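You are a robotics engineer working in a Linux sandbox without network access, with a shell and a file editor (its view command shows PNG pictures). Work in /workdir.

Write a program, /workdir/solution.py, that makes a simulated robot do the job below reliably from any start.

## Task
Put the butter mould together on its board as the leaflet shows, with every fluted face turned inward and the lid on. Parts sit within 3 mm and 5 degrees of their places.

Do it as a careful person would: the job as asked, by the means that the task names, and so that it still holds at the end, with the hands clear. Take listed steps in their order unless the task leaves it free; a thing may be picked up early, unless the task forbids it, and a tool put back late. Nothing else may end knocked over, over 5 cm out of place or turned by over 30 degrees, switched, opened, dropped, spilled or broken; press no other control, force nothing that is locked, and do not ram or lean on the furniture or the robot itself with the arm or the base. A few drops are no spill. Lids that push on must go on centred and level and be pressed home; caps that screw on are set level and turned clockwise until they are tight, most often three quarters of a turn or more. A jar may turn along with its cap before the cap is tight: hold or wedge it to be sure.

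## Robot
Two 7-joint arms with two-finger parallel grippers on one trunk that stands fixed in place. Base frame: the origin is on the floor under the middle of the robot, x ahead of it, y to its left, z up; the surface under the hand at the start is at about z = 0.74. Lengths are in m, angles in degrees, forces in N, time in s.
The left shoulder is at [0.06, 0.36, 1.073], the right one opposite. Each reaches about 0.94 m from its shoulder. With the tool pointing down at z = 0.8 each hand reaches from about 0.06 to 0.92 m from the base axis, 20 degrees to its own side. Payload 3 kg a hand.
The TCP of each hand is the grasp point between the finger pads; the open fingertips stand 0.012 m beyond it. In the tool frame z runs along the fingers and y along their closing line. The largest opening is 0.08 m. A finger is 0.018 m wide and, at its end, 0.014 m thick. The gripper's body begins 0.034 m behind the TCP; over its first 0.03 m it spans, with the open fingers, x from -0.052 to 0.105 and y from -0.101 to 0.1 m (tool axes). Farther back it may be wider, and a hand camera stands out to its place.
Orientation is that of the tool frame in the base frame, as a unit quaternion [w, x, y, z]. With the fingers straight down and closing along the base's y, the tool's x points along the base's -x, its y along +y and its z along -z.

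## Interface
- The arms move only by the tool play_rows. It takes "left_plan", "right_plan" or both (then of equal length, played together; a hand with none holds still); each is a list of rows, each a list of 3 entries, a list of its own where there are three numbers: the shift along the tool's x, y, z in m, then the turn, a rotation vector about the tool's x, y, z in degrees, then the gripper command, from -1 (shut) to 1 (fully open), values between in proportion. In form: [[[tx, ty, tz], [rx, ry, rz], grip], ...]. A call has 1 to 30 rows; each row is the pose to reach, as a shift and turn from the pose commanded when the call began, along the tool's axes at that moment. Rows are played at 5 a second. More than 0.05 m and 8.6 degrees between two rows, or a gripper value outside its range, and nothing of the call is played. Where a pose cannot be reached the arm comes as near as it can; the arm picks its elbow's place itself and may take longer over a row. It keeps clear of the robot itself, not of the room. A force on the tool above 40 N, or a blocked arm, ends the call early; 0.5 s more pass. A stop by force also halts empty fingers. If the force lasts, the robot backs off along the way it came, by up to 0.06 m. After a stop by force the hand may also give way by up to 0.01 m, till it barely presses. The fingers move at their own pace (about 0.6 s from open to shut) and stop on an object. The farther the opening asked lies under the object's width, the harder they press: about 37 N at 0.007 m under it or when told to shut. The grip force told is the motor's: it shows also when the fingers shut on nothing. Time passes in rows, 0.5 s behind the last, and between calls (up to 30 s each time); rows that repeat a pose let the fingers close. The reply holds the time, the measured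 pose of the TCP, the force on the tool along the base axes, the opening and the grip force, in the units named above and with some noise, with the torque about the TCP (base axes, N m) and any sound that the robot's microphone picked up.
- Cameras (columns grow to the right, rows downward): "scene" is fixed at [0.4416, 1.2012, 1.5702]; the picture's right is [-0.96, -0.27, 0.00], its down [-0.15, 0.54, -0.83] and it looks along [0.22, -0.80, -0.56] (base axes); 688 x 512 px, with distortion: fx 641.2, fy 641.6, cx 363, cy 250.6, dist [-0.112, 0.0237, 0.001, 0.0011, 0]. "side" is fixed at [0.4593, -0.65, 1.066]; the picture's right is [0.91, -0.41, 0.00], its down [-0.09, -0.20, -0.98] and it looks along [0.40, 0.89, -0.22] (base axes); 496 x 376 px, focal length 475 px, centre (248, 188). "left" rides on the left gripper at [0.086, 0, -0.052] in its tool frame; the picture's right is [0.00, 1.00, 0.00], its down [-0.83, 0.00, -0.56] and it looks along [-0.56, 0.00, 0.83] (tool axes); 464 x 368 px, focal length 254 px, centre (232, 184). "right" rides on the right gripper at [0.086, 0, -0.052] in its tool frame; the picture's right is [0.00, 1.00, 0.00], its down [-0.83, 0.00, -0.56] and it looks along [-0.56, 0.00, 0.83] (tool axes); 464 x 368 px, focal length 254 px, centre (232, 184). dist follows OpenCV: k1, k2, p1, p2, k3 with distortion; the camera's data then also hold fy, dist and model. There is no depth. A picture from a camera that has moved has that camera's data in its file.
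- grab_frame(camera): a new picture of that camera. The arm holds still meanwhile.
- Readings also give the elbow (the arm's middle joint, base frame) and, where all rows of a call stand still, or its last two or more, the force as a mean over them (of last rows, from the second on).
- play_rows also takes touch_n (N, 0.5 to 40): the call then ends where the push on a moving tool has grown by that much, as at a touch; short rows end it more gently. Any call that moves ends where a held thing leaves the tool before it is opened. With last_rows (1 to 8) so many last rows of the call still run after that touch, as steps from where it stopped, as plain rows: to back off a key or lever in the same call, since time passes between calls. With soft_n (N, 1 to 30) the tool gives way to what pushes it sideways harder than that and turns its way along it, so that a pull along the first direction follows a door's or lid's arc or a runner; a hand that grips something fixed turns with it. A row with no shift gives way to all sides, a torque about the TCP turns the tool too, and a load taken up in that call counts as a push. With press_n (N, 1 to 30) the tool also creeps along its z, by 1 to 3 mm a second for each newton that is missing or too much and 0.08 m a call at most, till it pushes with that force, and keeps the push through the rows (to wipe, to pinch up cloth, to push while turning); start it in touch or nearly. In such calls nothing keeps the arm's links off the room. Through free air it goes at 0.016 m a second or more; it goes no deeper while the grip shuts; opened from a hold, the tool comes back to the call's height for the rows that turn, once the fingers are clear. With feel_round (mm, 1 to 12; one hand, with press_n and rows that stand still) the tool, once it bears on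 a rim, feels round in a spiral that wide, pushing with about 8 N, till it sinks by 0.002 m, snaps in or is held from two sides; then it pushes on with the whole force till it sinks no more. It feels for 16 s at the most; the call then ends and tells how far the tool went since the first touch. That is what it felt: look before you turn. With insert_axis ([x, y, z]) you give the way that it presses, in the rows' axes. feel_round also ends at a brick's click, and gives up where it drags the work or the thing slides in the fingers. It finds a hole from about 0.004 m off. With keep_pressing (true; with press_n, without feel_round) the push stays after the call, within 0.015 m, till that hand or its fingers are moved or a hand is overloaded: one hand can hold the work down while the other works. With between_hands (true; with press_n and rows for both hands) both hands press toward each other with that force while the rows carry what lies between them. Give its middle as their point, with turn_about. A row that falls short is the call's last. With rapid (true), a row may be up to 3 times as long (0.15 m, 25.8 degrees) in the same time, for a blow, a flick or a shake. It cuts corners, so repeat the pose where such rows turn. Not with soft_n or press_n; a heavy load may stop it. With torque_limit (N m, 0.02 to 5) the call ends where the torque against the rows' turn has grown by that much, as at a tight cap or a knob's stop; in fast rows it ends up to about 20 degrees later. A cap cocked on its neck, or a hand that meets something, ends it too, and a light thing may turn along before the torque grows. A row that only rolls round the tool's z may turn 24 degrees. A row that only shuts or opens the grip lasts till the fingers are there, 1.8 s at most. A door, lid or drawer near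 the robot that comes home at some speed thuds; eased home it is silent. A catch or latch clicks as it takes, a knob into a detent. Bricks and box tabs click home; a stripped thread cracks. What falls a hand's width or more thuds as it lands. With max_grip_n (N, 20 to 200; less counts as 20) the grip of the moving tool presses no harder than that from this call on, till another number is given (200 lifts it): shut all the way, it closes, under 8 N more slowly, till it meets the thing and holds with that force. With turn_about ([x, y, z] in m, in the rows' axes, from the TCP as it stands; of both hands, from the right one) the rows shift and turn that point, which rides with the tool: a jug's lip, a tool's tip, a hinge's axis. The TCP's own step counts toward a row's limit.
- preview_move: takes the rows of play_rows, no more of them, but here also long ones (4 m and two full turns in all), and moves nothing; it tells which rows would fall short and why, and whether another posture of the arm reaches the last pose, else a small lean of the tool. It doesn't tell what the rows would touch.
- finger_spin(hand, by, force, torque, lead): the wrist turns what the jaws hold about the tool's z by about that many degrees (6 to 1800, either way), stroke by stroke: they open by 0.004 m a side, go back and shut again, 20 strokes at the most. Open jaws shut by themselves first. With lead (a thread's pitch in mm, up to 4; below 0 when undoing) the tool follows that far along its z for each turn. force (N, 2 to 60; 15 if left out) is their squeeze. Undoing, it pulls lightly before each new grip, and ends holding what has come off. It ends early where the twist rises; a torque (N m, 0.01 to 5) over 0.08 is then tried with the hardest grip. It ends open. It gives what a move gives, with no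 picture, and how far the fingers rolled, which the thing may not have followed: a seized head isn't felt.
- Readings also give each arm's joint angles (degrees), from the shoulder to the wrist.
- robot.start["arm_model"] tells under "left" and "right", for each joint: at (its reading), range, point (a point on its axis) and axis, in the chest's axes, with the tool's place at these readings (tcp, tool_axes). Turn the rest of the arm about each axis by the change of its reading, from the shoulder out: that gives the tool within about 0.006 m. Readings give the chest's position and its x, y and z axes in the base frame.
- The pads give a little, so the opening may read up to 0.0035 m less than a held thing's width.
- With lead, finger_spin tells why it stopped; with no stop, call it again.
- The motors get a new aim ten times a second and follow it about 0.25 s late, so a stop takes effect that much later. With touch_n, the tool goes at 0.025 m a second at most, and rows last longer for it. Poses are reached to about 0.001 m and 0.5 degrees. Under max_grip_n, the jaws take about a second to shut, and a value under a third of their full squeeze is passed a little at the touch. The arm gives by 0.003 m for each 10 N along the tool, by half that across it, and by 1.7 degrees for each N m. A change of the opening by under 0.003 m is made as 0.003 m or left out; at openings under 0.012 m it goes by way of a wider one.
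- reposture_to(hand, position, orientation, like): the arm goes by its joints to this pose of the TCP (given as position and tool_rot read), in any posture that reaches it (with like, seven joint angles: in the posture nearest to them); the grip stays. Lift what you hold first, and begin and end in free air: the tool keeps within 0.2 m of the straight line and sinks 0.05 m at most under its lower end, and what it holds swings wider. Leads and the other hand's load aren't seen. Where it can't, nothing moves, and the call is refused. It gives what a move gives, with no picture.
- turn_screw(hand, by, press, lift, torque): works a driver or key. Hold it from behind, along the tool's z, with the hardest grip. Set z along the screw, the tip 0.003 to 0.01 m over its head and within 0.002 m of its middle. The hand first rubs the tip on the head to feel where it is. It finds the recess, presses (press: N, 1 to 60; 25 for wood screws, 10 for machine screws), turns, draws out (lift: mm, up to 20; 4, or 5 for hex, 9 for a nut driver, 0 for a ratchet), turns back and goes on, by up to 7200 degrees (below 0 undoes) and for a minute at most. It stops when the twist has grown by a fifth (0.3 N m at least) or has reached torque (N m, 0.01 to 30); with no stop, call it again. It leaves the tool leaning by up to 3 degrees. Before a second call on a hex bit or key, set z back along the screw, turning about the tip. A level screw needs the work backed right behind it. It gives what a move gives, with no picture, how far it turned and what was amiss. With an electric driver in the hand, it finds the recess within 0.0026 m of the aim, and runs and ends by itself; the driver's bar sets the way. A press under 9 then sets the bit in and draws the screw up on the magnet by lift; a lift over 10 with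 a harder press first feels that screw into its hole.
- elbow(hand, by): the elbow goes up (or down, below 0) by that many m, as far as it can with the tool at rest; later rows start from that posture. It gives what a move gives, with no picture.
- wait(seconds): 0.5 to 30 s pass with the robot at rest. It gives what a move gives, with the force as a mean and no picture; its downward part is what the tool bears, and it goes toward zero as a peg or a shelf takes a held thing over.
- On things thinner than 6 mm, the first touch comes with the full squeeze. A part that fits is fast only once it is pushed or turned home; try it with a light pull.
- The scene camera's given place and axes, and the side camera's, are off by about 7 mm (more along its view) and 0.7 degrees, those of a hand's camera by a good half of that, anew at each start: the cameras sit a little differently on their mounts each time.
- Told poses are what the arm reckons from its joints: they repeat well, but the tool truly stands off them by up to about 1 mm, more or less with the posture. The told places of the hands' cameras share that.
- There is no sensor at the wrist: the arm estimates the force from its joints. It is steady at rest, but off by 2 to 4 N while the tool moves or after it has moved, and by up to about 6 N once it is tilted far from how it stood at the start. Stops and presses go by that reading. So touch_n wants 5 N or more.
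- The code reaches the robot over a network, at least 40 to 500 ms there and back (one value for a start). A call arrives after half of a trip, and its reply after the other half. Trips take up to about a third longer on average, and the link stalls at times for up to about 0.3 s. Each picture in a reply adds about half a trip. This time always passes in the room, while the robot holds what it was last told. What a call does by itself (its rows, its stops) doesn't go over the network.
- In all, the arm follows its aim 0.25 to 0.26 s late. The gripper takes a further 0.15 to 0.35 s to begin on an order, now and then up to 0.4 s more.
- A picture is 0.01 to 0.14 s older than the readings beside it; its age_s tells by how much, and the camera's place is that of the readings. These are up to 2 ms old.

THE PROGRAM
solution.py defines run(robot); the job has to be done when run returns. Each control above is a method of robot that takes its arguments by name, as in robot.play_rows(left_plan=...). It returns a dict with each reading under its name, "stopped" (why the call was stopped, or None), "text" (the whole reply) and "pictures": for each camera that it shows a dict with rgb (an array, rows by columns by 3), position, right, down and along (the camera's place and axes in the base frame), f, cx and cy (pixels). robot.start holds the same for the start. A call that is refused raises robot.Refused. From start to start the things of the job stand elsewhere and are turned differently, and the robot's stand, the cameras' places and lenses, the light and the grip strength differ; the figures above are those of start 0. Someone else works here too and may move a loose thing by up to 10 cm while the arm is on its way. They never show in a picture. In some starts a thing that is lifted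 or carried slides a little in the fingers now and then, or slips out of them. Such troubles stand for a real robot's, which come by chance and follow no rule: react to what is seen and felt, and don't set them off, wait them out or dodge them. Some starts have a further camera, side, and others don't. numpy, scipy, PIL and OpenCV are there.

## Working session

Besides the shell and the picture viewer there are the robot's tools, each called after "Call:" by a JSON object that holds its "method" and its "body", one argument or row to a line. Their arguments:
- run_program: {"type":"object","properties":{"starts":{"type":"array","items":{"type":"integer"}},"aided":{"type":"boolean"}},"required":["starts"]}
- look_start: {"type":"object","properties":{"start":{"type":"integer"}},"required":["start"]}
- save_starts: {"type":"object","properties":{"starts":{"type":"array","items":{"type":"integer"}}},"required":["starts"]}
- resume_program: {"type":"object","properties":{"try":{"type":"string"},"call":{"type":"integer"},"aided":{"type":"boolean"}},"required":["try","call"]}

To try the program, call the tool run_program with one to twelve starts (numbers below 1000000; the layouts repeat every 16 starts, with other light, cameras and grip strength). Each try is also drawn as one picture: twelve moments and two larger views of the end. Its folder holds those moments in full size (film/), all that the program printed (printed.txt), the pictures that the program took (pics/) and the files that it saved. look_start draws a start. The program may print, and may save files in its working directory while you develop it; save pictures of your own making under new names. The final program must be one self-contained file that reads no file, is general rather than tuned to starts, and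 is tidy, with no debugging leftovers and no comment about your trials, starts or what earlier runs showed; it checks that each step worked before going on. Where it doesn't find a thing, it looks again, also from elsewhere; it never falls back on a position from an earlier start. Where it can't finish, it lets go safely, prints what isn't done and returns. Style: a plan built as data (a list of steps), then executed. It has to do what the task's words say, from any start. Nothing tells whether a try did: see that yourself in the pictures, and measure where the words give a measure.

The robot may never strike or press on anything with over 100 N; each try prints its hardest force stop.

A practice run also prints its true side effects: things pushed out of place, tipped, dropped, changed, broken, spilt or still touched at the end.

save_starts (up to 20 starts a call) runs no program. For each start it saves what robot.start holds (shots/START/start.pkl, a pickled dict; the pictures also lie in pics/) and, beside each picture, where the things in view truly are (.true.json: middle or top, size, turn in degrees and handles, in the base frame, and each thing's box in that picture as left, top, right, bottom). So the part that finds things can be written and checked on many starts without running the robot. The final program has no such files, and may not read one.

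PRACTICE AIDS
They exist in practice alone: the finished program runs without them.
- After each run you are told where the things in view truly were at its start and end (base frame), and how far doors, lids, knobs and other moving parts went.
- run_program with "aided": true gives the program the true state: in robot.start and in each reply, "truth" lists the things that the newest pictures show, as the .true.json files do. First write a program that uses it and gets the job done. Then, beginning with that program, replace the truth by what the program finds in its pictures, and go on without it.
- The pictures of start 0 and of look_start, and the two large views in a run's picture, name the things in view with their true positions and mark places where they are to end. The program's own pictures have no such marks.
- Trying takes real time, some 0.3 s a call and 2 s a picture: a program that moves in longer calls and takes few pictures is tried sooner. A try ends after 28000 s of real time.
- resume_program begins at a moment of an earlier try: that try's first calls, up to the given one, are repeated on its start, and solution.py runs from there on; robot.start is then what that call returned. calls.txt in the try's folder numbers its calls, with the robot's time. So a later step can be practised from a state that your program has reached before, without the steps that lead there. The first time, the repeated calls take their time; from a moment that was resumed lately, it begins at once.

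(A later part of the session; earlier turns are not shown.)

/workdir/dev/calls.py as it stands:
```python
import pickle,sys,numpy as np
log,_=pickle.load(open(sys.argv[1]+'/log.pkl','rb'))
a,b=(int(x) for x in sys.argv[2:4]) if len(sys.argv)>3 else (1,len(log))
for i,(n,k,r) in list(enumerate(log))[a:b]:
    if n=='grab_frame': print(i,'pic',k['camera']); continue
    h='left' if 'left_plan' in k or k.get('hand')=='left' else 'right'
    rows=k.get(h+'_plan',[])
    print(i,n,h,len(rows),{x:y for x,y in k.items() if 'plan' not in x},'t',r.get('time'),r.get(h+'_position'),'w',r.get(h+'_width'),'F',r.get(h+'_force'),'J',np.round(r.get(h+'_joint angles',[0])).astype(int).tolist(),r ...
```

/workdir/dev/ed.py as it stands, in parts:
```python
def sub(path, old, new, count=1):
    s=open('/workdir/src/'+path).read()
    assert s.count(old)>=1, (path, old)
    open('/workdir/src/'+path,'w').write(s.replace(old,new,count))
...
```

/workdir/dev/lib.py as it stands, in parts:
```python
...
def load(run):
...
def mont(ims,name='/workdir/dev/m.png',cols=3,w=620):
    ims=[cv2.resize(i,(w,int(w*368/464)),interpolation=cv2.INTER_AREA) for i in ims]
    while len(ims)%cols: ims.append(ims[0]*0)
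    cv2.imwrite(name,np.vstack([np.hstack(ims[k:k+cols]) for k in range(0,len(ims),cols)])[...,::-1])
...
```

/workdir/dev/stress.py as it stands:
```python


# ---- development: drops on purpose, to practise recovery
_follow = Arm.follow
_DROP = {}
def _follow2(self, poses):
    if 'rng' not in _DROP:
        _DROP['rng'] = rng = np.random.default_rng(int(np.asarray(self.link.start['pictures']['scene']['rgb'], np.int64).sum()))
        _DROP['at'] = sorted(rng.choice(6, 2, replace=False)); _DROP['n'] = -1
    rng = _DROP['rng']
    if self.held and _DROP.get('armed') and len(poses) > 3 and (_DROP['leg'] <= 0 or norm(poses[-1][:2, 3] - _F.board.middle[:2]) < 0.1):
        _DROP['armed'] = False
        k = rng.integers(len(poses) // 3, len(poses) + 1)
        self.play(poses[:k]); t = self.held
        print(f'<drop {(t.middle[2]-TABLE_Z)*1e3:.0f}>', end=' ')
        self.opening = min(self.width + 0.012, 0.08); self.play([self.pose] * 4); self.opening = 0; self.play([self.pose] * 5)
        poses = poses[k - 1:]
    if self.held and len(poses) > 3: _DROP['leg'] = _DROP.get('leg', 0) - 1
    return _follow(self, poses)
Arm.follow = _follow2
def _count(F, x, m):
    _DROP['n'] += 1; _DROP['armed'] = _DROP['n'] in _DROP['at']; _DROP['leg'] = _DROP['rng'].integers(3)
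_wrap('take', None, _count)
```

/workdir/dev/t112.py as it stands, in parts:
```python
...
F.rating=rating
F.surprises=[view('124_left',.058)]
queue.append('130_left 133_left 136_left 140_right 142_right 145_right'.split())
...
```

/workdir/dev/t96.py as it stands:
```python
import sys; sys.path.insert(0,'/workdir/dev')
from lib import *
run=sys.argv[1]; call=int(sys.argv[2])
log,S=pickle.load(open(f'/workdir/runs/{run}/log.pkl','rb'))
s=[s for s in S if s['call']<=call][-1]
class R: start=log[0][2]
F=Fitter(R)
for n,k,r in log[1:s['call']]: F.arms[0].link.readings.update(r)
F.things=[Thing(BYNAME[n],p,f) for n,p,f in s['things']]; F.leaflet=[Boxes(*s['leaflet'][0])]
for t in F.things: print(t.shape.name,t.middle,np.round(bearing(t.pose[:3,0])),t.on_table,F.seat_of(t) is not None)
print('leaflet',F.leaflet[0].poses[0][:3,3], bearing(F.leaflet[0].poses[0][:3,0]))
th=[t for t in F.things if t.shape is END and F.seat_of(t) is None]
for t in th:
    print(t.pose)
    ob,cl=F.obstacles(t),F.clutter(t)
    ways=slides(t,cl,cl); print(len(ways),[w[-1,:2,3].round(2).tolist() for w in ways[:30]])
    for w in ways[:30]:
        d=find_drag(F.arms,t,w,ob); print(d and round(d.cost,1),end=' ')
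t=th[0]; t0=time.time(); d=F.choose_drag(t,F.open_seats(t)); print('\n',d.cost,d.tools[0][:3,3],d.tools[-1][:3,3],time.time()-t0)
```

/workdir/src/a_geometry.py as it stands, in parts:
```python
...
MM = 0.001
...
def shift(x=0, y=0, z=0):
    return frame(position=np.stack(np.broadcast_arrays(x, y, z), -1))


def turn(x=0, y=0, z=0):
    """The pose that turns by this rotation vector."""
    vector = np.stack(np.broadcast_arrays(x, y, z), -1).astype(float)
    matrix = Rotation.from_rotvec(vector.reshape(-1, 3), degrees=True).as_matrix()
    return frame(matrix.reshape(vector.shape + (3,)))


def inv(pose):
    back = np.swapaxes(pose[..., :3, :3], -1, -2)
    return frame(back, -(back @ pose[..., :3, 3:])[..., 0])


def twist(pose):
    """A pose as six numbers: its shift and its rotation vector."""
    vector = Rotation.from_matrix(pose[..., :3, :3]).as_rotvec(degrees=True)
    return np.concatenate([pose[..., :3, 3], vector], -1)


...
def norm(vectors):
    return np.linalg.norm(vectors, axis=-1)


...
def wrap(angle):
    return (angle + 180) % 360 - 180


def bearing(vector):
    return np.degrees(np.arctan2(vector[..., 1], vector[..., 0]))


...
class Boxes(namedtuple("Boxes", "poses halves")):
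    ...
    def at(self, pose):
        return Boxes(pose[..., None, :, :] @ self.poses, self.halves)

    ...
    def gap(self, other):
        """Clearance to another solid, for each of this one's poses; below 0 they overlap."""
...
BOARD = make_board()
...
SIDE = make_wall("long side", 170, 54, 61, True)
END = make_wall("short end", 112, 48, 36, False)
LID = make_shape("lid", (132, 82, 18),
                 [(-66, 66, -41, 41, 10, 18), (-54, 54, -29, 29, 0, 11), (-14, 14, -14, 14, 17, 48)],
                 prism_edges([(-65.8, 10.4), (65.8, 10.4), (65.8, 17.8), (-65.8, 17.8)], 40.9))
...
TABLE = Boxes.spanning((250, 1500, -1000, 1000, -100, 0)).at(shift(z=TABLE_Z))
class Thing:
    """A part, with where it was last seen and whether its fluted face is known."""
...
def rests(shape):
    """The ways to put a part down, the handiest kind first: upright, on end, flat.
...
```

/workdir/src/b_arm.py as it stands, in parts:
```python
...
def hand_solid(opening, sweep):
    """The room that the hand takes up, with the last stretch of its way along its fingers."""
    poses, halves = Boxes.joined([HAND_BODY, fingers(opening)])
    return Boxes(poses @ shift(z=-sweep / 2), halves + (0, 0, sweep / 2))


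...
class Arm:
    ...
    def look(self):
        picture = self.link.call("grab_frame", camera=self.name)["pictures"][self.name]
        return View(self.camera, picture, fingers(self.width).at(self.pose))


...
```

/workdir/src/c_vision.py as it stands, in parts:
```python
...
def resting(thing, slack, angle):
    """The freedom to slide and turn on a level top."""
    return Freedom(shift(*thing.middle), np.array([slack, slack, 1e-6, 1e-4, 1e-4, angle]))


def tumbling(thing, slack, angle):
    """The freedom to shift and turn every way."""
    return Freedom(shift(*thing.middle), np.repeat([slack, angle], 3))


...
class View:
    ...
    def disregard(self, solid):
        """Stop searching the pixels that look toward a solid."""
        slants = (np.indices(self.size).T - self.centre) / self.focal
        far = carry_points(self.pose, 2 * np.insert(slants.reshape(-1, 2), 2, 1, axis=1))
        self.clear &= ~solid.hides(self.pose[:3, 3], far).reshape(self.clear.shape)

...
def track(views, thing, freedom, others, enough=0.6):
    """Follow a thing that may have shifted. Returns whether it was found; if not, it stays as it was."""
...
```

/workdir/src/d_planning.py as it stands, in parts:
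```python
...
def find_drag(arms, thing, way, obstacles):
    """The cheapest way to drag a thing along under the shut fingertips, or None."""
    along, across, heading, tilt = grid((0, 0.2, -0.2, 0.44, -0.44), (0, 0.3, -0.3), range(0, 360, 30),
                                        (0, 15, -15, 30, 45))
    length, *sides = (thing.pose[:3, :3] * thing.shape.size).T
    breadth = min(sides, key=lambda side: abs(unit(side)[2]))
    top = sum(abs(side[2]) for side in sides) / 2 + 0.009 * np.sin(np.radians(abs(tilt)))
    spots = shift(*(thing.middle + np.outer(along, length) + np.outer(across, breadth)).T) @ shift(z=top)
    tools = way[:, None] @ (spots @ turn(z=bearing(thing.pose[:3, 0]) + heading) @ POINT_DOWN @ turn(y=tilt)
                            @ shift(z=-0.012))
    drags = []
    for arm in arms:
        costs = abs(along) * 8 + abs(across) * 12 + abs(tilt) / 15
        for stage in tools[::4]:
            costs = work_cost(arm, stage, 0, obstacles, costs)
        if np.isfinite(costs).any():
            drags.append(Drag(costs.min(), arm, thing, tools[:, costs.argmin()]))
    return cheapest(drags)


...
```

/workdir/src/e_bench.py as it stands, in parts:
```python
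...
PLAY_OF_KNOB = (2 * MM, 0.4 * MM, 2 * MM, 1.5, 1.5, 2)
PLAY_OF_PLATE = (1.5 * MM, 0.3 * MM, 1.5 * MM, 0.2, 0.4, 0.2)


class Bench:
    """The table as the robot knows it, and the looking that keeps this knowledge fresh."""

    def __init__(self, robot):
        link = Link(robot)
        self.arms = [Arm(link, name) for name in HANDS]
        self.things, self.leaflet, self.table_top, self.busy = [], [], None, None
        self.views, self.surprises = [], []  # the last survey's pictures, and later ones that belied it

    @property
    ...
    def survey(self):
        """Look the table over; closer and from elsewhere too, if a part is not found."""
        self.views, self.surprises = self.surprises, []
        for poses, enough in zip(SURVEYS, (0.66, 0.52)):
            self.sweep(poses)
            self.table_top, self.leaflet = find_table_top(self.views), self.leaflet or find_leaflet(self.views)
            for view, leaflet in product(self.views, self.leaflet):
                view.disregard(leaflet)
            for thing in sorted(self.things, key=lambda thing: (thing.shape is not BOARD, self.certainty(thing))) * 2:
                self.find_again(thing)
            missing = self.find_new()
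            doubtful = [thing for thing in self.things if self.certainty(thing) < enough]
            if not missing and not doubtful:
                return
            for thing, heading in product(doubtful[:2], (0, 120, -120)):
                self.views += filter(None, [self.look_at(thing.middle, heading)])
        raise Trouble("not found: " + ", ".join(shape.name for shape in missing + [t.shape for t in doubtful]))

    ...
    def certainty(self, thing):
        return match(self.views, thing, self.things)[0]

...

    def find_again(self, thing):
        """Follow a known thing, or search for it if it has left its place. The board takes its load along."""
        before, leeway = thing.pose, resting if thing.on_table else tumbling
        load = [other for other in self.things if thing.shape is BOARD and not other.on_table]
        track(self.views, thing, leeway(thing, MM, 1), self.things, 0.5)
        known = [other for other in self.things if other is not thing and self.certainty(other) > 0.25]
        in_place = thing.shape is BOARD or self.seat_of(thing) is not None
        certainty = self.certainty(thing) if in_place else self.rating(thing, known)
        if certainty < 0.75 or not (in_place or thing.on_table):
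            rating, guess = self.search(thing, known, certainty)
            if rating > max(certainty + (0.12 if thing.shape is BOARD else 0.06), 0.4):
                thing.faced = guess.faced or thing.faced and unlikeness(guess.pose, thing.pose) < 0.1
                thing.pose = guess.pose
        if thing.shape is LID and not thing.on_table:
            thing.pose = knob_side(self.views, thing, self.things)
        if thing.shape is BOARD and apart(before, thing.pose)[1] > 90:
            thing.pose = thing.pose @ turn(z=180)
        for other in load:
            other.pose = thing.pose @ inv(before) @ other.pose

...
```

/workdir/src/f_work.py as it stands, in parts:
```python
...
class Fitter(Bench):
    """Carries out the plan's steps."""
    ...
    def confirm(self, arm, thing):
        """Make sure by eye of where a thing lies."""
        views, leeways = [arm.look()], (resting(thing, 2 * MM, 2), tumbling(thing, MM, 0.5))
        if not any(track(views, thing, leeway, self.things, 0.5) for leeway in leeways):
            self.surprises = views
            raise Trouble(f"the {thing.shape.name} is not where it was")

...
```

```bash
cd /workdir; cat > /tmp/e.py <<'E'
exec(open('/workdir/dev/ed.py').read())
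sub('e_bench.py','''        self.views, self.surprises = [], []  # the last survey's pictures, and later ones that belied it
''','''        self.views, self.surprises = [], []
''')
sub('e_bench.py','''class Bench:''','''# A later picture that did not show a thing at the place where the survey had put it.
Surprise = namedtuple("Surprise", "thing place view")


class Bench:''')
sub('e_bench.py','''PLAY_OF_PLATE = (1.5 * MM, 0.3 * MM, 1.5 * MM, 0.2, 0.4, 0.2)


''','''PLAY_OF_PLATE = (1.5 * MM, 0.3 * MM, 1.5 * MM, 0.2, 0.4, 0.2)
''')
sub('e_bench.py','self.views, self.surprises = self.surprises, []','self.views = []')
sub('e_bench.py','''            for view, leaflet in product(self.views, self.leaflet):
                view.disregard(leaflet)
            for thing in sorted(self.things, key=lambda thing: (thing.shape is not BOARD, self.certainty(thing))) * 2:
                self.find_again(thing)
''','''            self.find_known()
''')
sub('e_bench.py','''    def find_again(self, thing):''','''    def find_known(self):
        """Find the known things again. Where that upholds a place that a picture belied, that picture counts too."""
        order = sorted(self.things, key=lambda thing: (thing.shape is not BOARD, self.certainty(thing)))
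        for _ in range(2):
            for view, leaflet in product(self.views, self.leaflet):
                view.disregard(leaflet)
            for thing in order:
                self.find_again(thing)
            self.views += [view for thing, place, view in self.surprises if norm(thing.middle - place) < 0.02]
            self.surprises = []

    def find_again(self, thing):''')
sub('f_work.py','''        views, leeways = [arm.look()], (resting(thing, 2 * MM, 2), tumbling(thing, MM, 0.5))
        if not any(track(views, thing, leeway, self.things, 0.5) for leeway in leeways):
            self.surprises = views
''','''        view, leeways = arm.look(), (resting(thing, 2 * MM, 2), tumbling(thing, MM, 0.5))
        if not any(track([view], thing, leeway, self.things, 0.5) for leeway in leeways):
            self.surprises.append(Surprise(thing, thing.middle, view))
''')
sub('d_planning.py','''    drags = []
    for arm in arms:
        costs = abs(along) * 8 + abs(across) * 12 + abs(tilt) / 15
''','''    tips_first = hand_solid(0, 0).at(shift(z=0.004) @ tools[0]).gap(thing.solid) > 0
    drags = []
    for arm in arms:
        costs = np.where(tips_first, abs(along) * 8 + abs(across) * 12 + abs(tilt) / 15, np.inf)
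''')
E
python3 /tmp/e.py; sed -i "s/F.surprises=\[view('124_left',.058)\]/_l=[t for t in F.things if t.shape is LID][0]; F.surprises=[Surprise(_l,_l.middle,view('124_left',.058))]/" dev/t112.py; export OMP_NUM_THREADS=1; python3 dev/t112.py | cut -c1-120 | tail -14; python3 dev/t96.py 029_start96 140 | tail -1; sed -n 1,22p src/e_bench.py; ls /tmp/cases | wc -l
```

```text
   rate [0.831 0.533 0.812] -0.8 -0.04 [ 0.28 78.  ] 0.164
   rate [0.833 0.527 0.79 ] 0.83 0.55 [ 0.71 83.  ] 0.17
   rate [0.838 0.526 0.799] -0.83 0.52 [ 0.69 78.  ] 0.171
   rate [0.825 0.526 0.804] 0.82 0.26 [ 0.66 83.  ] 0.171
   rate [0.831 0.525 0.811] -0.82 0.25 [ 0.65 78.  ] 0.172
   rate [0.83  0.527 0.794] 0.82 0.46 [ 0.7 83. ] 0.171
   rate [0.836 0.526 0.803] -0.82 0.44 [ 0.68 78.  ] 0.172
   rate [0.858 0.554 0.749] 1.0 1.03 [ 0.98 90.  ] 0.143
   board [0.73  0.197 0.75 ] 1 1.0 0.88 False
   lid [0.858 0.554 0.749] 82 1.0 0.98 False
   long side [0.73  0.233 0.782] -179 1.0 0.94 True
   long side [0.731 0.161 0.782] 1 1.0 0.94 True
   short end [0.67  0.197 0.784] -89 1.0 0.92 True
   short end [0.792 0.198 0.784] 91 1.0 0.84 True
 20.04755219806599 [0.875 0.206 0.767] [0.884 0.188 0.767] 2.9456377029418945
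# ---------------------------------------------------------------- the bench

# Survey poses: x, y toward the arm's own side, heading, and the lean of the fingers.
SURVEYS = (((0.70, 0.42, -40, 15), (0.79, 0.25, -120, 10), (0.66, 0.08, 0, 15)),
           ((0.60, 0.40, -60, 5), (0.74, 0.12, -150, 5), (0.58, 0.00, -20, 10)))
# How far a held part may lie off a guess at it, about the tool's axes.
PLAY_OF_KNOB = (2 * MM, 0.4 * MM, 2 * MM, 1.5, 1.5, 2)
PLAY_OF_PLATE = (1.5 * MM, 0.3 * MM, 1.5 * MM, 0.2, 0.4, 0.2)
# A later picture that did not show a thing at the place where the survey had put it.
Surprise = namedtuple("Surprise", "thing place view")


class Bench:
    """The table as the robot knows it, and the looking that keeps this knowledge fresh."""

    def __init__(self, robot):
        link = Link(robot)
        self.arms = [Arm(link, name) for name in HANDS]
        self.things, self.leaflet, self.table_top, self.busy = [], [], None, None
        self.views, self.surprises = [], []

    @property
112
```

```bash
cd /workdir; export OMP_NUM_THREADS=1; cat > dev/tlid.py <<'E'
import sys; sys.path.insert(0,'/workdir/dev')
from lib import *
log,S=pickle.load(open('/workdir/runs/031_start112/log.pkl','rb'))
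class R: start=log[0][2]
F=Fitter(R)
for pose in (shift(.7,.1,.74)@turn(z=20), shift(.7,.1,.74+.028)@turn(x=41)):
    t=Thing(LID,pose); way=shift(np.linspace(0,-.05,21))
    d=find_drag(F.arms,t,way,TABLE); print(d.cost,(inv(t.pose)@d.tools[0]@shift(z=.012))[:3,3])
for sh in (SIDE,END,BOARD):
  for r in np.concatenate(rests(sh)):
    t=Thing(sh,shift(.7,.1,.74)@r); d=find_drag(F.arms,t,way,TABLE); print(sh.name,d and (round(d.cost,1),(inv(t.pose)@d.tools[0]@shift(z=.012))[:3,3]))
E
python3 dev/tlid.py; (timeout 570 python3 dev/mock.py 0 120 2 > /tmp/m0.txt 2>&1 &) ; timeout 560 python3 dev/mock.py 1 120 2 > /tmp/m1.txt 2>&1; sleep 5; cat /tmp/m0.txt /tmp/m1.txt | cut -c1-260
```

```text
1.6 [0.026 0.    0.018]
0.0 [-0.     0.022  0.034]
long side (np.float64(0.0), array([0.   , 0.   , 0.054]))
long side None
long side None
long side (np.float64(0.0), array([0.   , 0.006, 0.027]))
long side (np.float64(0.0), array([ 0.   , -0.006,  0.027]))
short end (np.float64(0.0), array([0.   , 0.   , 0.048]))
short end (np.float64(9.1), array([-0.054,  0.004,  0.024]))
short end (np.float64(9.1), array([0.054, 0.004, 0.024]))
short end (np.float64(0.0), array([0.   , 0.006, 0.024]))
short end (np.float64(0.0), array([ 0.   , -0.006,  0.024]))
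board (np.float64(0.0), array([0.  , 0.  , 0.02]))
done
done
```

```bash
cd /workdir; export OMP_NUM_THREADS=1; (python3 dev/t_cases.py 0 2 > /tmp/c0.txt 2>&1 &) ; python3 dev/t_cases.py 1 2 > /tmp/c1.txt 2>&1; sleep 20; cat /tmp/c0.txt /tmp/c1.txt | cut -c1-200
```

```text
Still running in the background as job /tmp/bash_jobs.1000/dd369ceb33cd (pid 9196).
```

```bash
cd /workdir; cat /tmp/c0.txt /tmp/c1.txt | cut -c1-200; pgrep -f t_cases
```

```text
022_start73_185 sure BAD 1 ['short 2>4 c0.82']
026_start94_198 sure BAD 1 ['long  744>6 c0.77']
026_start94_153 sure BAD 1 ['long  744>6 c0.76']
{('sure', 'ok'): 55, ('sure', 'BAD'): 1} 588
9199
```

```bash
cd /workdir; cat /tmp/c0.txt | tail -1; cat src/[a-z]_*.py dev/hook.py dev/stress.py > solution.py; echo 'MOST_MOVES = 22' >> solution.py
```

```text
026_start94_198 sure BAD 1 ['long  744>6 c0.77']
```

Call:
{"method": "run_program", "body": {
  "starts": [120,121,122,123,124,125,126,127,128,129,130,131],
  "aided": true
}}

```text
start 120: the program ran to its end; ended at 572 s after 205 calls; force stops 0; side effects: none; picture: runs/032_start120/film.png
truly, at the start (base frame, m): mould board middle [0.781, 0.048, 0.75], turned -76.0 degrees; long mould side middle [0.673, 0.33, 0.767], turned -74.0 degrees; long mould side middle [0.765, -0.219, 0.767], turned 110.0 degrees; short mould end middle [0.626, -0.058, 0.764], turned -85.0 degrees; short mould end middle [0.829, 0.228, 0.764], turned 11.0 degrees; mould lid middle [0.951, 0.328, 0.764], turned 153.0 degrees
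truly, at the end (base frame, m): mould board middle [0.779, 0.048, 0.75], turned -76.0 degrees; long mould side middle [0.744, 0.04, 0.781], turned 104.0 degrees; long mould side middle [0.814, 0.058, 0.781], turned -76.0 degrees; short mould end middle [0.794, -0.01, 0.784], turned -166.0 degrees; short mould end middle [0.764, 0.108, 0.784], turned 14.0 degrees; mould lid middle [0.778, 0.049, 0.822], turned 104.0 degrees; seal middle [0.71, -0.88, 0.747], turned -90.0 degrees
[17]L:long/up/0 [38]R:long/up/17 >table [54]L:long/up/2 <drop 93> Looking again: the long side slipped out of the left hand.
[84]R:long/flat/27 >table [97]L:long/end/5 [120]L:short/up/0 [138]R:short/flat/29 >table [153]L:short/end/7 [177]L:lid/up/9 
RESULT OK [1.4 0. ]

start 121: the program ran to its end; ended at 574 s after 224 calls; force stops 0; side effects: none; picture: runs/032_start121/film.png
truly, at the start (base frame, m): mould board middle [0.682, 0.093, 0.75], turned -38.0 degrees; long mould side middle [0.656, 0.359, 0.767], turned -118.0 degrees; long mould side middle [0.694, -0.139, 0.767], turned 90.0 degrees; short mould end middle [0.924, 0.132, 0.764], turned -124.0 degrees; short mould end middle [0.765, 0.286, 0.764], turned 88.0 degrees; mould lid middle [0.905, 0.343, 0.764], turned -154.0 degrees
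truly, at the end (base frame, m): mould board middle [0.681, 0.091, 0.75], turned -37.0 degrees; long mould side middle [0.702, 0.12, 0.781], turned -37.0 degrees; long mould side middle [0.659, 0.062, 0.781], turned 143.0 degrees; short mould end middle [0.729, 0.054, 0.784], turned -127.0 degrees; short mould end middle [0.631, 0.127, 0.784], turned 53.0 degrees; mould lid middle [0.681, 0.09, 0.822], turned -37.0 degrees; seal middle [0.71, -0.83, 0.747], turned -90.0 degrees
[19]L:long/up/0 <drop 71> Looking again: the long side slipped out of the left hand.
[46]R:long/up/0 [63]L:long/up/0 Looking again: the long side slipped out of the left hand.
[91]L:long/up/5 [108]L:short/up/0 <drop 56> Looking again: the short end slipped out of the left hand.
[135]L:short/up/4 (slid 12mm 0deg) [155]L:short/up/15 [175]L:lid/up/2 Looking again: the lid is not where it was.
[197]L:lid/up/6 
RESULT OK [1.5 0. ]

start 122: the program ran to its end; ended at 777 s after 255 calls; force stops 0; side effects: none; picture: runs/032_start122/film.png
truly, at the start (base frame, m): mould board middle [0.767, 0.016, 0.75], turned -93.0 degrees; long mould side middle [0.671, 0.281, 0.767], turned -71.0 degrees; long mould side middle [0.835, -0.212, 0.767], turned 97.0 degrees; short mould end middle [0.783, -0.194, 0.764], turned 102.0 degrees; short mould end middle [0.606, -0.007, 0.764], turned -85.0 degrees; mould lid middle [0.801, 0.207, 0.764], turned -87.0 degrees
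truly, at the end (base frame, m): mould board middle [0.765, 0.014, 0.75], turned -93.0 degrees; long mould side middle [0.729, 0.016, 0.781], turned 87.0 degrees; long mould side middle [0.801, 0.012, 0.781], turned -93.0 degrees; short mould end middle [0.761, -0.047, 0.784], turned 177.0 degrees; short mould end middle [0.768, 0.075, 0.784], turned -3.0 degrees; mould lid middle [0.765, 0.015, 0.822], turned -93.0 degrees; seal middle [0.71, -0.88, 0.747], turned -90.0 degrees
[17]L:long/up/1 [38]R:long/up/12 [62]R:short/up/0 <drop 116> Looking again: the short end slipped out of the right hand.
[90]L:short/up/0 [109]DRAG:short/flat [119]R:short/flat/49 >table Looking again: the short end slipped out of the right hand.
[144]R:short/flat/30 Looking again: the right hand touched something on its way to the short end.
[168]R:short/flat/31 >table <drop 60> Looking again: the short end slipped out of the right hand.
[197]L:short/flat/34 >table [212]R:short/end/8 [235]L:lid/up/1 
RESULT OK [1. 0.]

start 123: the program ran to its end; ended at 291 s after 127 calls; force stops 0; side effects: none; picture: runs/032_start123/film.png
truly, at the start (base frame, m): mould board middle [0.657, 0.071, 0.75], turned -33.0 degrees; long mould side middle [0.631, 0.309, 0.767], turned -91.0 degrees; long mould side middle [0.819, -0.244, 0.767], turned 62.0 degrees; short mould end middle [0.658, -0.193, 0.764], turned -94.0 degrees; short mould end middle [0.707, 0.321, 0.764], turned 117.0 degrees; mould lid middle [0.936, 0.233, 0.764], turned 164.0 degrees
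truly, at the end (base frame, m): mould board middle [0.655, 0.071, 0.75], turned -32.0 degrees; long mould side middle [0.674, 0.102, 0.781], turned -32.0 degrees; long mould side middle [0.636, 0.041, 0.781], turned 148.0 degrees; short mould end middle [0.707, 0.039, 0.784], turned -123.0 degrees; short mould end middle [0.603, 0.104, 0.784], turned 57.0 degrees; mould lid middle [0.655, 0.071, 0.822], turned 147.0 degrees; seal middle [0.71, -0.88, 0.747], turned -90.0 degrees
[17]L:long/up/0 <drop 52> (slid 25mm 0deg) [38]R:long/up/0 <drop 62> (slid 26mm 0deg) [64]L:short/up/0 [82]R:short/up/0 [102]L:lid/up/11 
RESULT OK [0.7 1. ]

start 124: the program ran to its end; ended at 386 s after 170 calls; force stops 0; side effects: none; picture: runs/032_start124/film.png
truly, at the start (base frame, m): mould board middle [0.807, -0.06, 0.75], turned -52.0 degrees; long mould side middle [0.627, 0.207, 0.767], turned -82.0 degrees; long mould side middle [0.8, -0.285, 0.767], turned 118.0 degrees; short mould end middle [0.561, -0.036, 0.764], turned -149.0 degrees; short mould end middle [0.715, 0.254, 0.764], turned -79.0 degrees; mould lid middle [0.924, 0.246, 0.764], turned 118.0 degrees
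truly, at the end (base frame, m): mould board middle [0.804, -0.06, 0.75], turned -52.0 degrees; long mould side middle [0.832, -0.037, 0.781], turned -52.0 degrees; long mould side middle [0.776, -0.082, 0.781], turned 128.0 degrees; short mould end middle [0.766, -0.012, 0.784], turned 38.0 degrees; short mould end middle [0.842, -0.108, 0.784], turned -142.0 degrees; mould lid middle [0.804, -0.059, 0.822], turned 128.0 degrees
[17]R:long/up/0 <drop 62> (slid 14mm 0deg) [39]L:long/up/7 [57]R:short/up/0 [78]L:short/up/16 >table (slid 22mm 0deg) [94]R:short/up/1 [116]L:lid/up/4 Looking again: the lid slipped out of the left hand.
[143]L:lid/up/5 
RESULT OK [1. 0.]

start 125: the program ran to its end; ended at 276 s after 127 calls; force stops 0; side effects: none; picture: runs/032_start125/film.png
truly, at the start (base frame, m): mould board middle [0.587, -0.113, 0.75], turned 76.0 degrees; long mould side middle [0.603, 0.262, 0.767], turned -74.0 degrees; long mould side middle [0.811, -0.224, 0.767], turned 45.0 degrees; short mould end middle [0.768, -0.065, 0.764], turned -18.0 degrees; short mould end middle [0.624, 0.102, 0.764], turned -77.0 degrees; mould lid middle [0.806, 0.322, 0.764], turned -166.0 degrees
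truly, at the end (base frame, m): mould board middle [0.588, -0.114, 0.75], turned 77.0 degrees; long mould side middle [0.623, -0.122, 0.781], turned -103.0 degrees; long mould side middle [0.553, -0.106, 0.781], turned 77.0 degrees; short mould end middle [0.575, -0.174, 0.784], turned 167.0 degrees; short mould end middle [0.602, -0.054, 0.784], turned -13.0 degrees; mould lid middle [0.588, -0.114, 0.822], turned -103.0 degrees; seal middle [0.71, -0.88, 0.747], turned -90.0 degrees
[17]L:long/up/0 [36]R:long/up/0 <drop 42> (slid 15mm 0deg) [60]R:short/up/0 [80]R:short/up/0 <drop 45> (slid 20mm 0deg) [103]L:lid/up/0 
RESULT OK [0.9 0. ]

start 126: the program ran to its end; ended at 681 s after 262 calls; force stops 0; side effects: none; picture: runs/032_start126/film.png
truly, at the start (base frame, m): mould board middle [0.603, 0.038, 0.75], turned -55.0 degrees; long mould side middle [0.734, 0.293, 0.767], turned -61.0 degrees; long mould side middle [0.699, -0.214, 0.767], turned 75.0 degrees; short mould end middle [0.88, -0.101, 0.764], turned -63.0 degrees; short mould end middle [0.829, 0.203, 0.764], turned 119.0 degrees; mould lid middle [0.855, 0.348, 0.764], turned 95.0 degrees
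truly, at the end (base frame, m): mould board middle [0.606, 0.035, 0.75], turned -55.0 degrees; long mould side middle [0.577, 0.014, 0.781], turned 125.0 degrees; long mould side middle [0.636, 0.055, 0.781], turned -55.0 degrees; short mould end middle [0.642, -0.016, 0.784], turned -145.0 degrees; short mould end middle [0.571, 0.084, 0.784], turned 35.0 degrees; mould lid middle [0.606, 0.034, 0.822], turned 125.0 degrees; seal middle [0.71, -0.88, 0.747], turned -90.0 degrees
[17]R:long/up/0 [33]L:long/up/2 <drop 112> Looking again: the long side slipped out of the left hand.
[64]DRAG:long/flat@26 [90]R:long/flat@26/40 >table [104]R:long/flat@26/46 >table [117]R:long/end/4 [134]L:long/flat/25 >table [148]R:long/end/4 [169]L:short/up/1 [190]R:short/up/7 [212]L:lid/up/1 Looking again: the lid slipped out of the left hand.
[240]L:lid/up/0 
RESULT OK [1.4 0. ]

start 127: the program ran to its end; ended at 466 s after 196 calls; force stops 0; side effects: none; picture: runs/032_start127/film.png
truly, at the start (base frame, m): mould board middle [0.656, -0.027, 0.75], turned -11.0 degrees; long mould side middle [0.714, 0.169, 0.767], turned -94.0 degrees; long mould side middle [0.759, -0.283, 0.767], turned 96.0 degrees; short mould end middle [0.892, -0.185, 0.764], turned 128.0 degrees; short mould end middle [0.588, 0.194, 0.764], turned 166.0 degrees; mould lid middle [0.817, 0.299, 0.764], turned 53.0 degrees
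truly, at the end (base frame, m): mould board middle [0.655, -0.025, 0.75], turned -11.0 degrees; long mould side middle [0.648, -0.061, 0.781], turned 169.0 degrees; long mould side middle [0.663, 0.009, 0.781], turned -11.0 degrees; short mould end middle [0.716, -0.038, 0.784], turned -101.0 degrees; short mould end middle [0.595, -0.014, 0.784], turned 79.0 degrees; mould lid middle [0.655, -0.025, 0.822], turned 169.0 degrees
[17]R:long/up/0 [36]L:long/up/0 [55]R:short/up/0 <drop 46> (slid 23mm 0deg) [80]R:short/up/6 [101]L:lid/up/0 Looking again: the lid is not where it was.
[122]L:lid/up/0 Looking again: the lid slipped out of the left hand.
[147]L:lid/up/0 <drop 100> Looking again: the lid slipped out of the left hand.
[175]L:lid/up/0 
RESULT OK [1.8 0. ]

start 128: the program ran to its end; ended at 681 s after 255 calls; force stops 0; side effects: none; picture: runs/032_start128/film.png
truly, at the start (base frame, m): mould board middle [0.73, 0.197, 0.75], turned -179.0 degrees; long mould side middle [0.674, 0.385, 0.767], turned -95.0 degrees; long mould side middle [0.768, -0.098, 0.767], turned 47.0 degrees; short mould end middle [0.897, 0.047, 0.764], turned -149.0 degrees; short mould end middle [0.74, 0.055, 0.764], turned -130.0 degrees; mould lid middle [0.804, 0.472, 0.764], turned -99.0 degrees
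truly, at the end (base frame, m): mould board middle [0.722, 0.202, 0.75], turned 180.0 degrees; long mould side middle [0.722, 0.238, 0.781], turned 0.0 degrees; long mould side middle [0.722, 0.166, 0.781], turned 180.0 degrees; short mould end middle [0.783, 0.202, 0.784], turned -90.0 degrees; short mould end middle [0.661, 0.203, 0.784], turned 90.0 degrees; mould lid middle [0.722, 0.202, 0.822], turned -180.0 degrees; seal middle [0.71, -0.78, 0.747], turned -90.0 degrees
[17]L:long/up/0 [37]L:long/up/4 Looking again: the long side does not sit right.
[72]L:long/up@44/0 <drop 64> (slid 13mm 0deg) Looking again: the long side did not go into its seat.
[119]L:long/up/0 Looking again: the long side did not go into its seat.
[167]R:long/up/3 <drop 51> (slid 25mm 0deg) [192]L:short/up/0 [215]L:short/up/14 [234]L:lid/up/0 
RESULT OK [1. 0.]

start 129: the program ran to its end; ended at 511 s after 209 calls; force stops 0; side effects: none; picture: runs/032_start129/film.png
truly, at the start (base frame, m): mould board middle [0.791, -0.039, 0.75], turned 70.0 degrees; long mould side middle [0.769, 0.241, 0.767], turned -85.0 degrees; long mould side middle [0.84, -0.327, 0.767], turned 87.0 degrees; short mould end middle [0.76, -0.341, 0.764], turned -37.0 degrees; short mould end middle [0.607, 0.076, 0.764], turned 144.0 degrees; mould lid middle [0.864, 0.251, 0.764], turned 107.0 degrees
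truly, at the end (base frame, m): mould board middle [0.788, -0.04, 0.75], turned 70.0 degrees; long mould side middle [0.822, -0.053, 0.781], turned -110.0 degrees; long mould side middle [0.755, -0.028, 0.781], turned 70.0 degrees; short mould end middle [0.809, 0.016, 0.784], turned -20.0 degrees; short mould end middle [0.768, -0.098, 0.784], turned 160.0 degrees; mould lid middle [0.789, -0.04, 0.822], turned 70.0 degrees
[17]R:long/up/0 [34]L:long/up/17 >table [49]R:long/up/2 [70]R:short/up/0 [90]R:short/up/3 <drop 109> Looking again: the short end slipped out of the right hand.
[120]L:short/up~42@64/2 <drop 116> Looking again: the short end slipped out of the left hand.
[144]L:short/up~33@63/5 [161]L:lid/up/2 Looking again: the lid is not where it was.
[182]L:lid/up/2 
RESULT OK [1.3 0. ]

start 130: the program ran to its end; ended at 434 s after 165 calls; force stops 0; side effects: none; picture: runs/032_start130/film.png
truly, at the start (base frame, m): mould board middle [0.775, 0.024, 0.75], turned 167.0 degrees; long mould side middle [0.845, 0.296, 0.767], turned -72.0 degrees; long mould side middle [0.843, -0.268, 0.767], turned 80.0 degrees; short mould end middle [0.667, -0.188, 0.764], turned 100.0 degrees; short mould end middle [0.549, 0.129, 0.764], turned 113.0 degrees; mould lid middle [0.948, 0.266, 0.764], turned 88.0 degrees
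truly, at the end (base frame, m): mould board middle [0.766, 0.021, 0.75], turned 167.0 degrees; long mould side middle [0.774, 0.057, 0.781], turned -13.0 degrees; long mould side middle [0.758, -0.013, 0.781], turned 167.0 degrees; short mould end middle [0.826, 0.008, 0.784], turned -103.0 degrees; short mould end middle [0.707, 0.036, 0.784], turned 77.0 degrees; mould lid middle [0.766, 0.021, 0.822], turned -13.0 degrees
[17]DRAG:board/up [28]L:long/up/1 <drop 41> (slid 15mm 0deg) [48]R:long/up/1 [66]L:short/up/0 <drop 105> Looking again: the short end slipped out of the left hand.
[102]R:short/up@44/0 [116]R:short/up/6 [138]L:lid/up/8 
RESULT OK [1.4 0. ]

start 131: the program ran to its end; ended at 548 s after 196 calls; force stops 0; side effects: none; picture: runs/032_start131/film.png
truly, at the start (base frame, m): mould board middle [0.73, -0.035, 0.75], turned 162.0 degrees; long mould side middle [0.707, 0.238, 0.767], turned -49.0 degrees; long mould side middle [0.786, -0.254, 0.767], turned 46.0 degrees; short mould end middle [0.88, -0.153, 0.764], turned 87.0 degrees; short mould end middle [0.794, 0.153, 0.764], turned 91.0 degrees; mould lid middle [0.921, 0.114, 0.764], turned 86.0 degrees
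truly, at the end (base frame, m): mould board middle [0.729, -0.034, 0.75], turned 161.0 degrees; long mould side middle [0.74, 0.0, 0.781], turned -19.0 degrees; long mould side middle [0.717, -0.068, 0.781], turned 161.0 degrees; short mould end middle [0.671, -0.014, 0.784], turned 71.0 degrees; short mould end middle [0.786, -0.053, 0.784], turned -109.0 degrees; mould lid middle [0.728, -0.033, 0.822], turned -19.0 degrees
[17]R:long/up/0 [34]L:long/up/0 [53]L:short/up/0 <drop 74> Looking again: the short end slipped out of the left hand.
[80]L:short/up/1 <drop 115> Looking again: the short end slipped out of the left hand.
[109]R:short/up/5 [128]L:short/up/30 >table [142]R:short/end/9 [166]L:lid/up/9 
RESULT OK [1.4 0. ]
```

```bash
cd /workdir; python3 - <<'E'
import sys; sys.path.insert(0,'/workdir/dev')
from lib import *
log,S,A,C,V=load('/workdir/runs/032_start128')
for i,(n,k,r) in enumerate(log[1:],1):
    if 17<=i<=192 and n=='grab_frame' and (i<72 and i>30 and i<56 or 72<=i<96 or 119<=i<140 or 167<=i):
        tr=r.get('truth'); tr=tr['things'] if isinstance(tr,dict) else tr
        b=[t for t in tr if t['name']=='mould board']
        if not b: continue
        b=b[0]; B=shift(*b['centre'][:2],.74)@turn(z=b['yaw'])
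        print(i,k['camera'][0],np.round(b['centre'][:2],3),round(b['yaw'],1),[((inv(B)@[*t['centre'],1])[:3]*1e3).round(1).tolist()+[round(wrap(t['yaw']-b['yaw']),1)] for t in tr if t['name'].startswith('long')])
E
python3 dev/calls.py runs/032_start128 42 54 | cut -c1-150
```

```text
36 l [0.727 0.198] -179.0 [[-0.6, -36.0, 41.0, -180.0], [-35.8, 296.7, 27.0, -134.0]]
39 l [0.727 0.198] -179.0 [[-0.6, -36.0, 41.0, -180.0], [-35.8, 296.7, 27.0, -134.0]]
41 l [0.727 0.198] -179.0 [[-0.6, -36.0, 41.0, -180.0], [-35.8, 296.7, 27.0, -134.0]]
45 l [0.727 0.198] -179.0 [[-0.6, -36.0, 41.0, -180.0], [-26.1, 221.5, 114.0, -96.0]]
47 l [0.727 0.198] -179.0 [[-0.6, -36.0, 41.0, -180.0], [-3.9, 61.1, 93.0, -13.0]]
49 l [0.727 0.198] -179.0 [[-0.6, -36.0, 41.0, -180.0], [0.6, 36.0, 66.0, -1.0]]
74 l [0.727 0.199] -179.0 [[-0.6, -35.0, 41.0, -180.0], [1.6, 36.0, 44.0, -1.0]]
76 l [0.727 0.199] -179.0 [[-0.6, -35.0, 41.0, -180.0], [1.6, 36.0, 44.0, -1.0]]
80 l [0.727 0.199] -179.0 [[-0.6, -36.0, 41.0, -180.0], [-0.4, 37.0, 65.0, 0.0]]
91 l [0.727 0.198] -180.0 [[0.0, -36.0, 41.0, -180.0], [3.0, 35.0, 50.0, 1.0]]
93 l [0.727 0.198] -180.0 [[0.0, -36.0, 41.0, -180.0], [0.0, 35.0, 63.0, 1.0]]
122 l [0.726 0.201] -180.0 [[-1.0, -36.0, 41.0, -180.0], [175.0, 102.0, 27.0, -30.0]]
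124 l [0.726 0.201] -180.0 [[-1.0, -36.0, 41.0, -180.0], [175.0, 102.0, 27.0, -30.0]]
126 l [0.726 0.201] -180.0 [[-1.0, -36.0, 41.0, -180.0], [175.0, 102.0, 27.0, -30.0]]
130 l [0.726 0.201] -180.0 [[-1.0, -36.0, 41.0, -180.0], [115.0, 79.0, 60.0, -20.0]]
132 l [0.726 0.201] -180.0 [[-1.0, -36.0, 41.0, -180.0], [0.0, 37.0, 63.0, 0.0]]
139 l [0.725 0.202] -180.0 [[0.0, -36.0, 41.0, -180.0], [-1.0, 37.0, 63.0, 0.0]]
168 r [0.724 0.202] -180.0 [[0.0, -36.0, 41.0, -180.0], [125.0, 202.0, 27.0, -120.0]]
170 r [0.724 0.202] -180.0 [[0.0, -36.0, 41.0, -180.0], [125.0, 202.0, 27.0, -120.0]]
172 r [0.724 0.202] -180.0 [[0.0, -36.0, 41.0, -180.0], [125.0, 202.0, 27.0, -120.0]]
179 r [0.724 0.202] -180.0 [[0.0, -36.0, 41.0, -180.0], [64.0, 147.0, 85.0, -68.0]]
181 r [0.724 0.202] -180.0 [[0.0, -36.0, 41.0, -180.0], [10.0, 58.0, 98.0, -13.0]]
183 r [0.724 0.202] -180.0 [[0.0, -36.0, 41.0, -180.0], [1.0, 36.0, 67.0, -1.0]]
191 l [0.722 0.202] 180.0 [[-1.0, -36.0, 41.0, -180.0], [0.0, 36.0, 41.0, 0.0]]
42 play_rows left 4 {} t 145.5 [0.7708, -0.0932, 0.7745] w 0.0119 F [-0.3, -1.1, -1.8] J [17, 78, 33, 50, -53, 42, -76]  
43 play_rows left 2 {} t 147.0 [0.7706, -0.0927, 0.7896] w 0.0119 F [0.6, -0.8, -3.3] J [16, 75, 33, 52, -53, 43, -76]  
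44 play_rows left 10 {} t 150.0 [0.7561, -0.0169, 0.8593] w 0.0119 F [0.1, -0.7, -1.9] J [5, 59, 36, 71, -42, 49, -44]  
45 pic left
46 play_rows left 18 {} t 155.8 [0.728, 0.138, 0.84] w 0.0119 F [0.7, -0.9, -1.4] J [-2, 51, 27, 81, -21, 60, 16]  
47 pic left
48 play_rows left 8 {} t 159.4 [0.7225, 0.1622, 0.8131] w 0.0119 F [2.6, -0.3, -2.3] J [-2, 52, 24, 81, -18, 61, 26]  
49 pic left
50 play_rows left 5 {} t 162.5 [0.7243, 0.1666, 0.8041] w 0.0119 F [1.1, 0.2, -0.9] J [-8, 52, 28, 86, -13, 52, 19]  
51 play_rows left 21 {'touch_n': 10} t 167.7 [0.722, 0.1625, 0.7909] w 0.0119 F [-1.7, 1.1, 5.6] J [-1, 54, 22, 80, -18, 59, 25]  
52 play_rows left 4 {} t 170.6 [0.722, 0.1626, 0.7909] w 0.0238 F [0.8, 0.3, -1.6] J [-1, 54, 22, 80, -18, 59, 25]  
53 play_rows left 6 {} t 172.8 [0.7345, 0.1623, 0.8565] w 0.0238 F [0.4, -0.3, -3.2] J [-1, 50, 23, 77, -16, 66, 24]  
```

```bash
cd /workdir; python3 - <<'E'
import sys; sys.path.insert(0,'/workdir/dev')
from lib import *
log,S,A,C,V=load('/workdir/runs/032_start128')
L=A['left'].link
for i,(n,k,r) in enumerate(log[1:],1):
    if n=='play_rows' and 'touch_n' in k and i<192:
        h='left' if 'left_plan' in k else 'right'
        print(i,h[0],len(k[h+'_plan']),np.round(r[h+'_position'],4),np.round(r[h+'_force'],1),(r['stopped'] or '')[:70])
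    if n=='grab_frame' and 54<=i<=58:
        tr=r.get('truth'); tr=tr['things'] if isinstance(tr,dict) else tr
        print(i,[(t['name'][:5],t['centre'],t['yaw']) for t in tr if t['name'][:5] in('long ','mould')])
for s in S:
    if s['call']<170 and s['things']:
        b=[p for n,p,f in s['things'] if n=='board'][0]
        print(s['call'],b[:2,3].round(4),round(bearing(b[:3,0]),2),[(twist(inv(b)@p)*[1e3,1e3,1e3,1,1,1]).round(1).tolist() for n,p,f in s['things'] if n=='long side' and norm(p[:2,3]-b[:2,3])<.06])
mont([v.rgb for v in V if v.call in (49,55,56,57,74,80,93,132)][:6],cols=3); print([v.call for v in V if v.call in (49,55,56,57,74,80,93,132)])
E
```

```text
20 l 19 [0.674 0.38  0.776] [ 0.8  0.6 -1.2] 
31 l 21 [0.733 0.234 0.789] [-1.3 -1.   2.8] 
40 l 19 [ 0.77  -0.093  0.774] [-0.3  0.9 -0.8] 
51 l 21 [0.722 0.163 0.791] [-1.7  1.1  5.6] 
56 [('mould', [0.727, 0.199, 0.75], -179.0), ('long ', [0.727, 0.234, 0.781], 1.0), ('long ', [0.726, 0.163, 0.784], -180.0), ('mould', [0.804, 0.472, 0.764], -99.0)]
58 [('mould', [0.727, 0.199, 0.75], -179.0), ('long ', [0.727, 0.234, 0.781], 1.0), ('long ', [0.726, 0.163, 0.784], -180.0), ('mould', [0.804, 0.472, 0.764], -99.0)]
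75 l 19 [0.721 0.163 0.793] [ 3.4 -0.2 -0.6] 
87 l 22 [0.725 0.169 0.804] [0.1 1.4 2.2] stopped in row 4 (left hand): the force on the tool changed by as much
88 l 20 [0.725 0.169 0.804] [ 1.7 -0.2  0.2] stopped in row 3 (left hand): the force on the tool changed by as much
95 l 21 [0.723 0.165 0.804] [-0.9 -0.7  2.2] stopped in row 19 (left hand): the force on the tool changed by as muc
96 l 5 [0.725 0.165 0.804] [ 1.3 -1.9  1.1] stopped in row 4 (left hand): the force on the tool changed by as much
100 l 20 [0.549 0.1   0.79 ] [-0.2 -1.1  0.6] stopped in row 11 (left hand): the force on the tool changed by as muc
101 l 11 [0.549 0.1   0.79 ] [ 0.6 -0.4 -0.3] stopped in row 2 (left hand): the force on the tool changed by as much
123 l 19 [0.559 0.095 0.778] [ 1.3  1.1 -0.3] 
125 l 5 [0.555 0.097 0.777] [1.4 0.2 1.1] 
134 l 21 [0.729 0.168 0.792] [ 0.6 -1.1  0.8] stopped in row 20 (left hand): the force on the tool changed by as muc
135 l 3 [0.73  0.166 0.791] [ 2.4 -0.7 -0.8] stopped in row 3 (left hand): the force on the tool changed by as much
136 l 1 [0.73  0.166 0.791] [-0.7 -0.1  6.1] 
141 l 21 [0.729 0.167 0.792] [ 0.3 -0.2  0.2] stopped in row 21 (left hand): the force on the tool changed by as muc
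142 l 2 [0.729 0.167 0.791] [-0.7 -0.5 -1.2] stopped in row 2 (left hand): the force on the tool changed by as much
147 l 17 [ 0.599 -0.004  0.777] [ 1.3  0.  -1.8] stopped in row 11 (left hand): the force on the tool changed by as muc
148 l 9 [ 0.597 -0.006  0.777] [ 1.6  0.3 -2.4] stopped in row 3 (left hand): the force on the tool changed by as much
149 l 8 [ 0.597 -0.006  0.777] [ 1.2  0.2 -2.6] stopped in row 2 (left hand): the force on the tool changed by as much
169 r 19 [0.616 0.027 0.776] [ 0.7 -2.1  1.4] 
171 r 2 [0.616 0.029 0.778] [ 0.1 -0.3  0.4] 
185 r 21 [0.683 0.165 0.814] [ 2.7 -1.5  5.3] 
17 [0.73  0.197] -179.18 []
37 [0.728 0.198] -179.44 [[-0.0, -36.0, 13.7, -0.2, 0.2, -0.0]]
57 [0.727 0.199] -179.43 [[2.1, 35.7, 16.8, -2.7, 0.0, 179.9], [-0.0, -36.0, 13.7, -0.2, 0.2, -0.0]]
72 [0.727 0.199] -179.22 [[2.3, 35.9, 17.1, -2.7, 0.3, 179.4], [-0.3, -35.9, 14.5, -0.1, -0.3, -0.3]]
98 [0.727 0.198] -179.75 [[1.0, 32.7, 35.4, -0.6, -1.4, 179.9], [-0.3, -35.9, 14.5, -0.1, -0.3, -0.3]]
119 [0.726 0.201] -179.82 [[-0.3, -35.6, 14.3, 0.2, -0.0, -0.2]]
144 [0.725 0.202] -179.59 [[0.4, 35.0, 37.8, 0.6, -0.4, 179.9], [-0.3, -35.6, 14.3, 0.2, -0.0, -0.2]]
167 [0.724 0.202] -179.88 [[-0.4, -35.7, 14.3, -0.1, 0.1, -0.2]]
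[49, 56, 74, 80, 93, 132]
```

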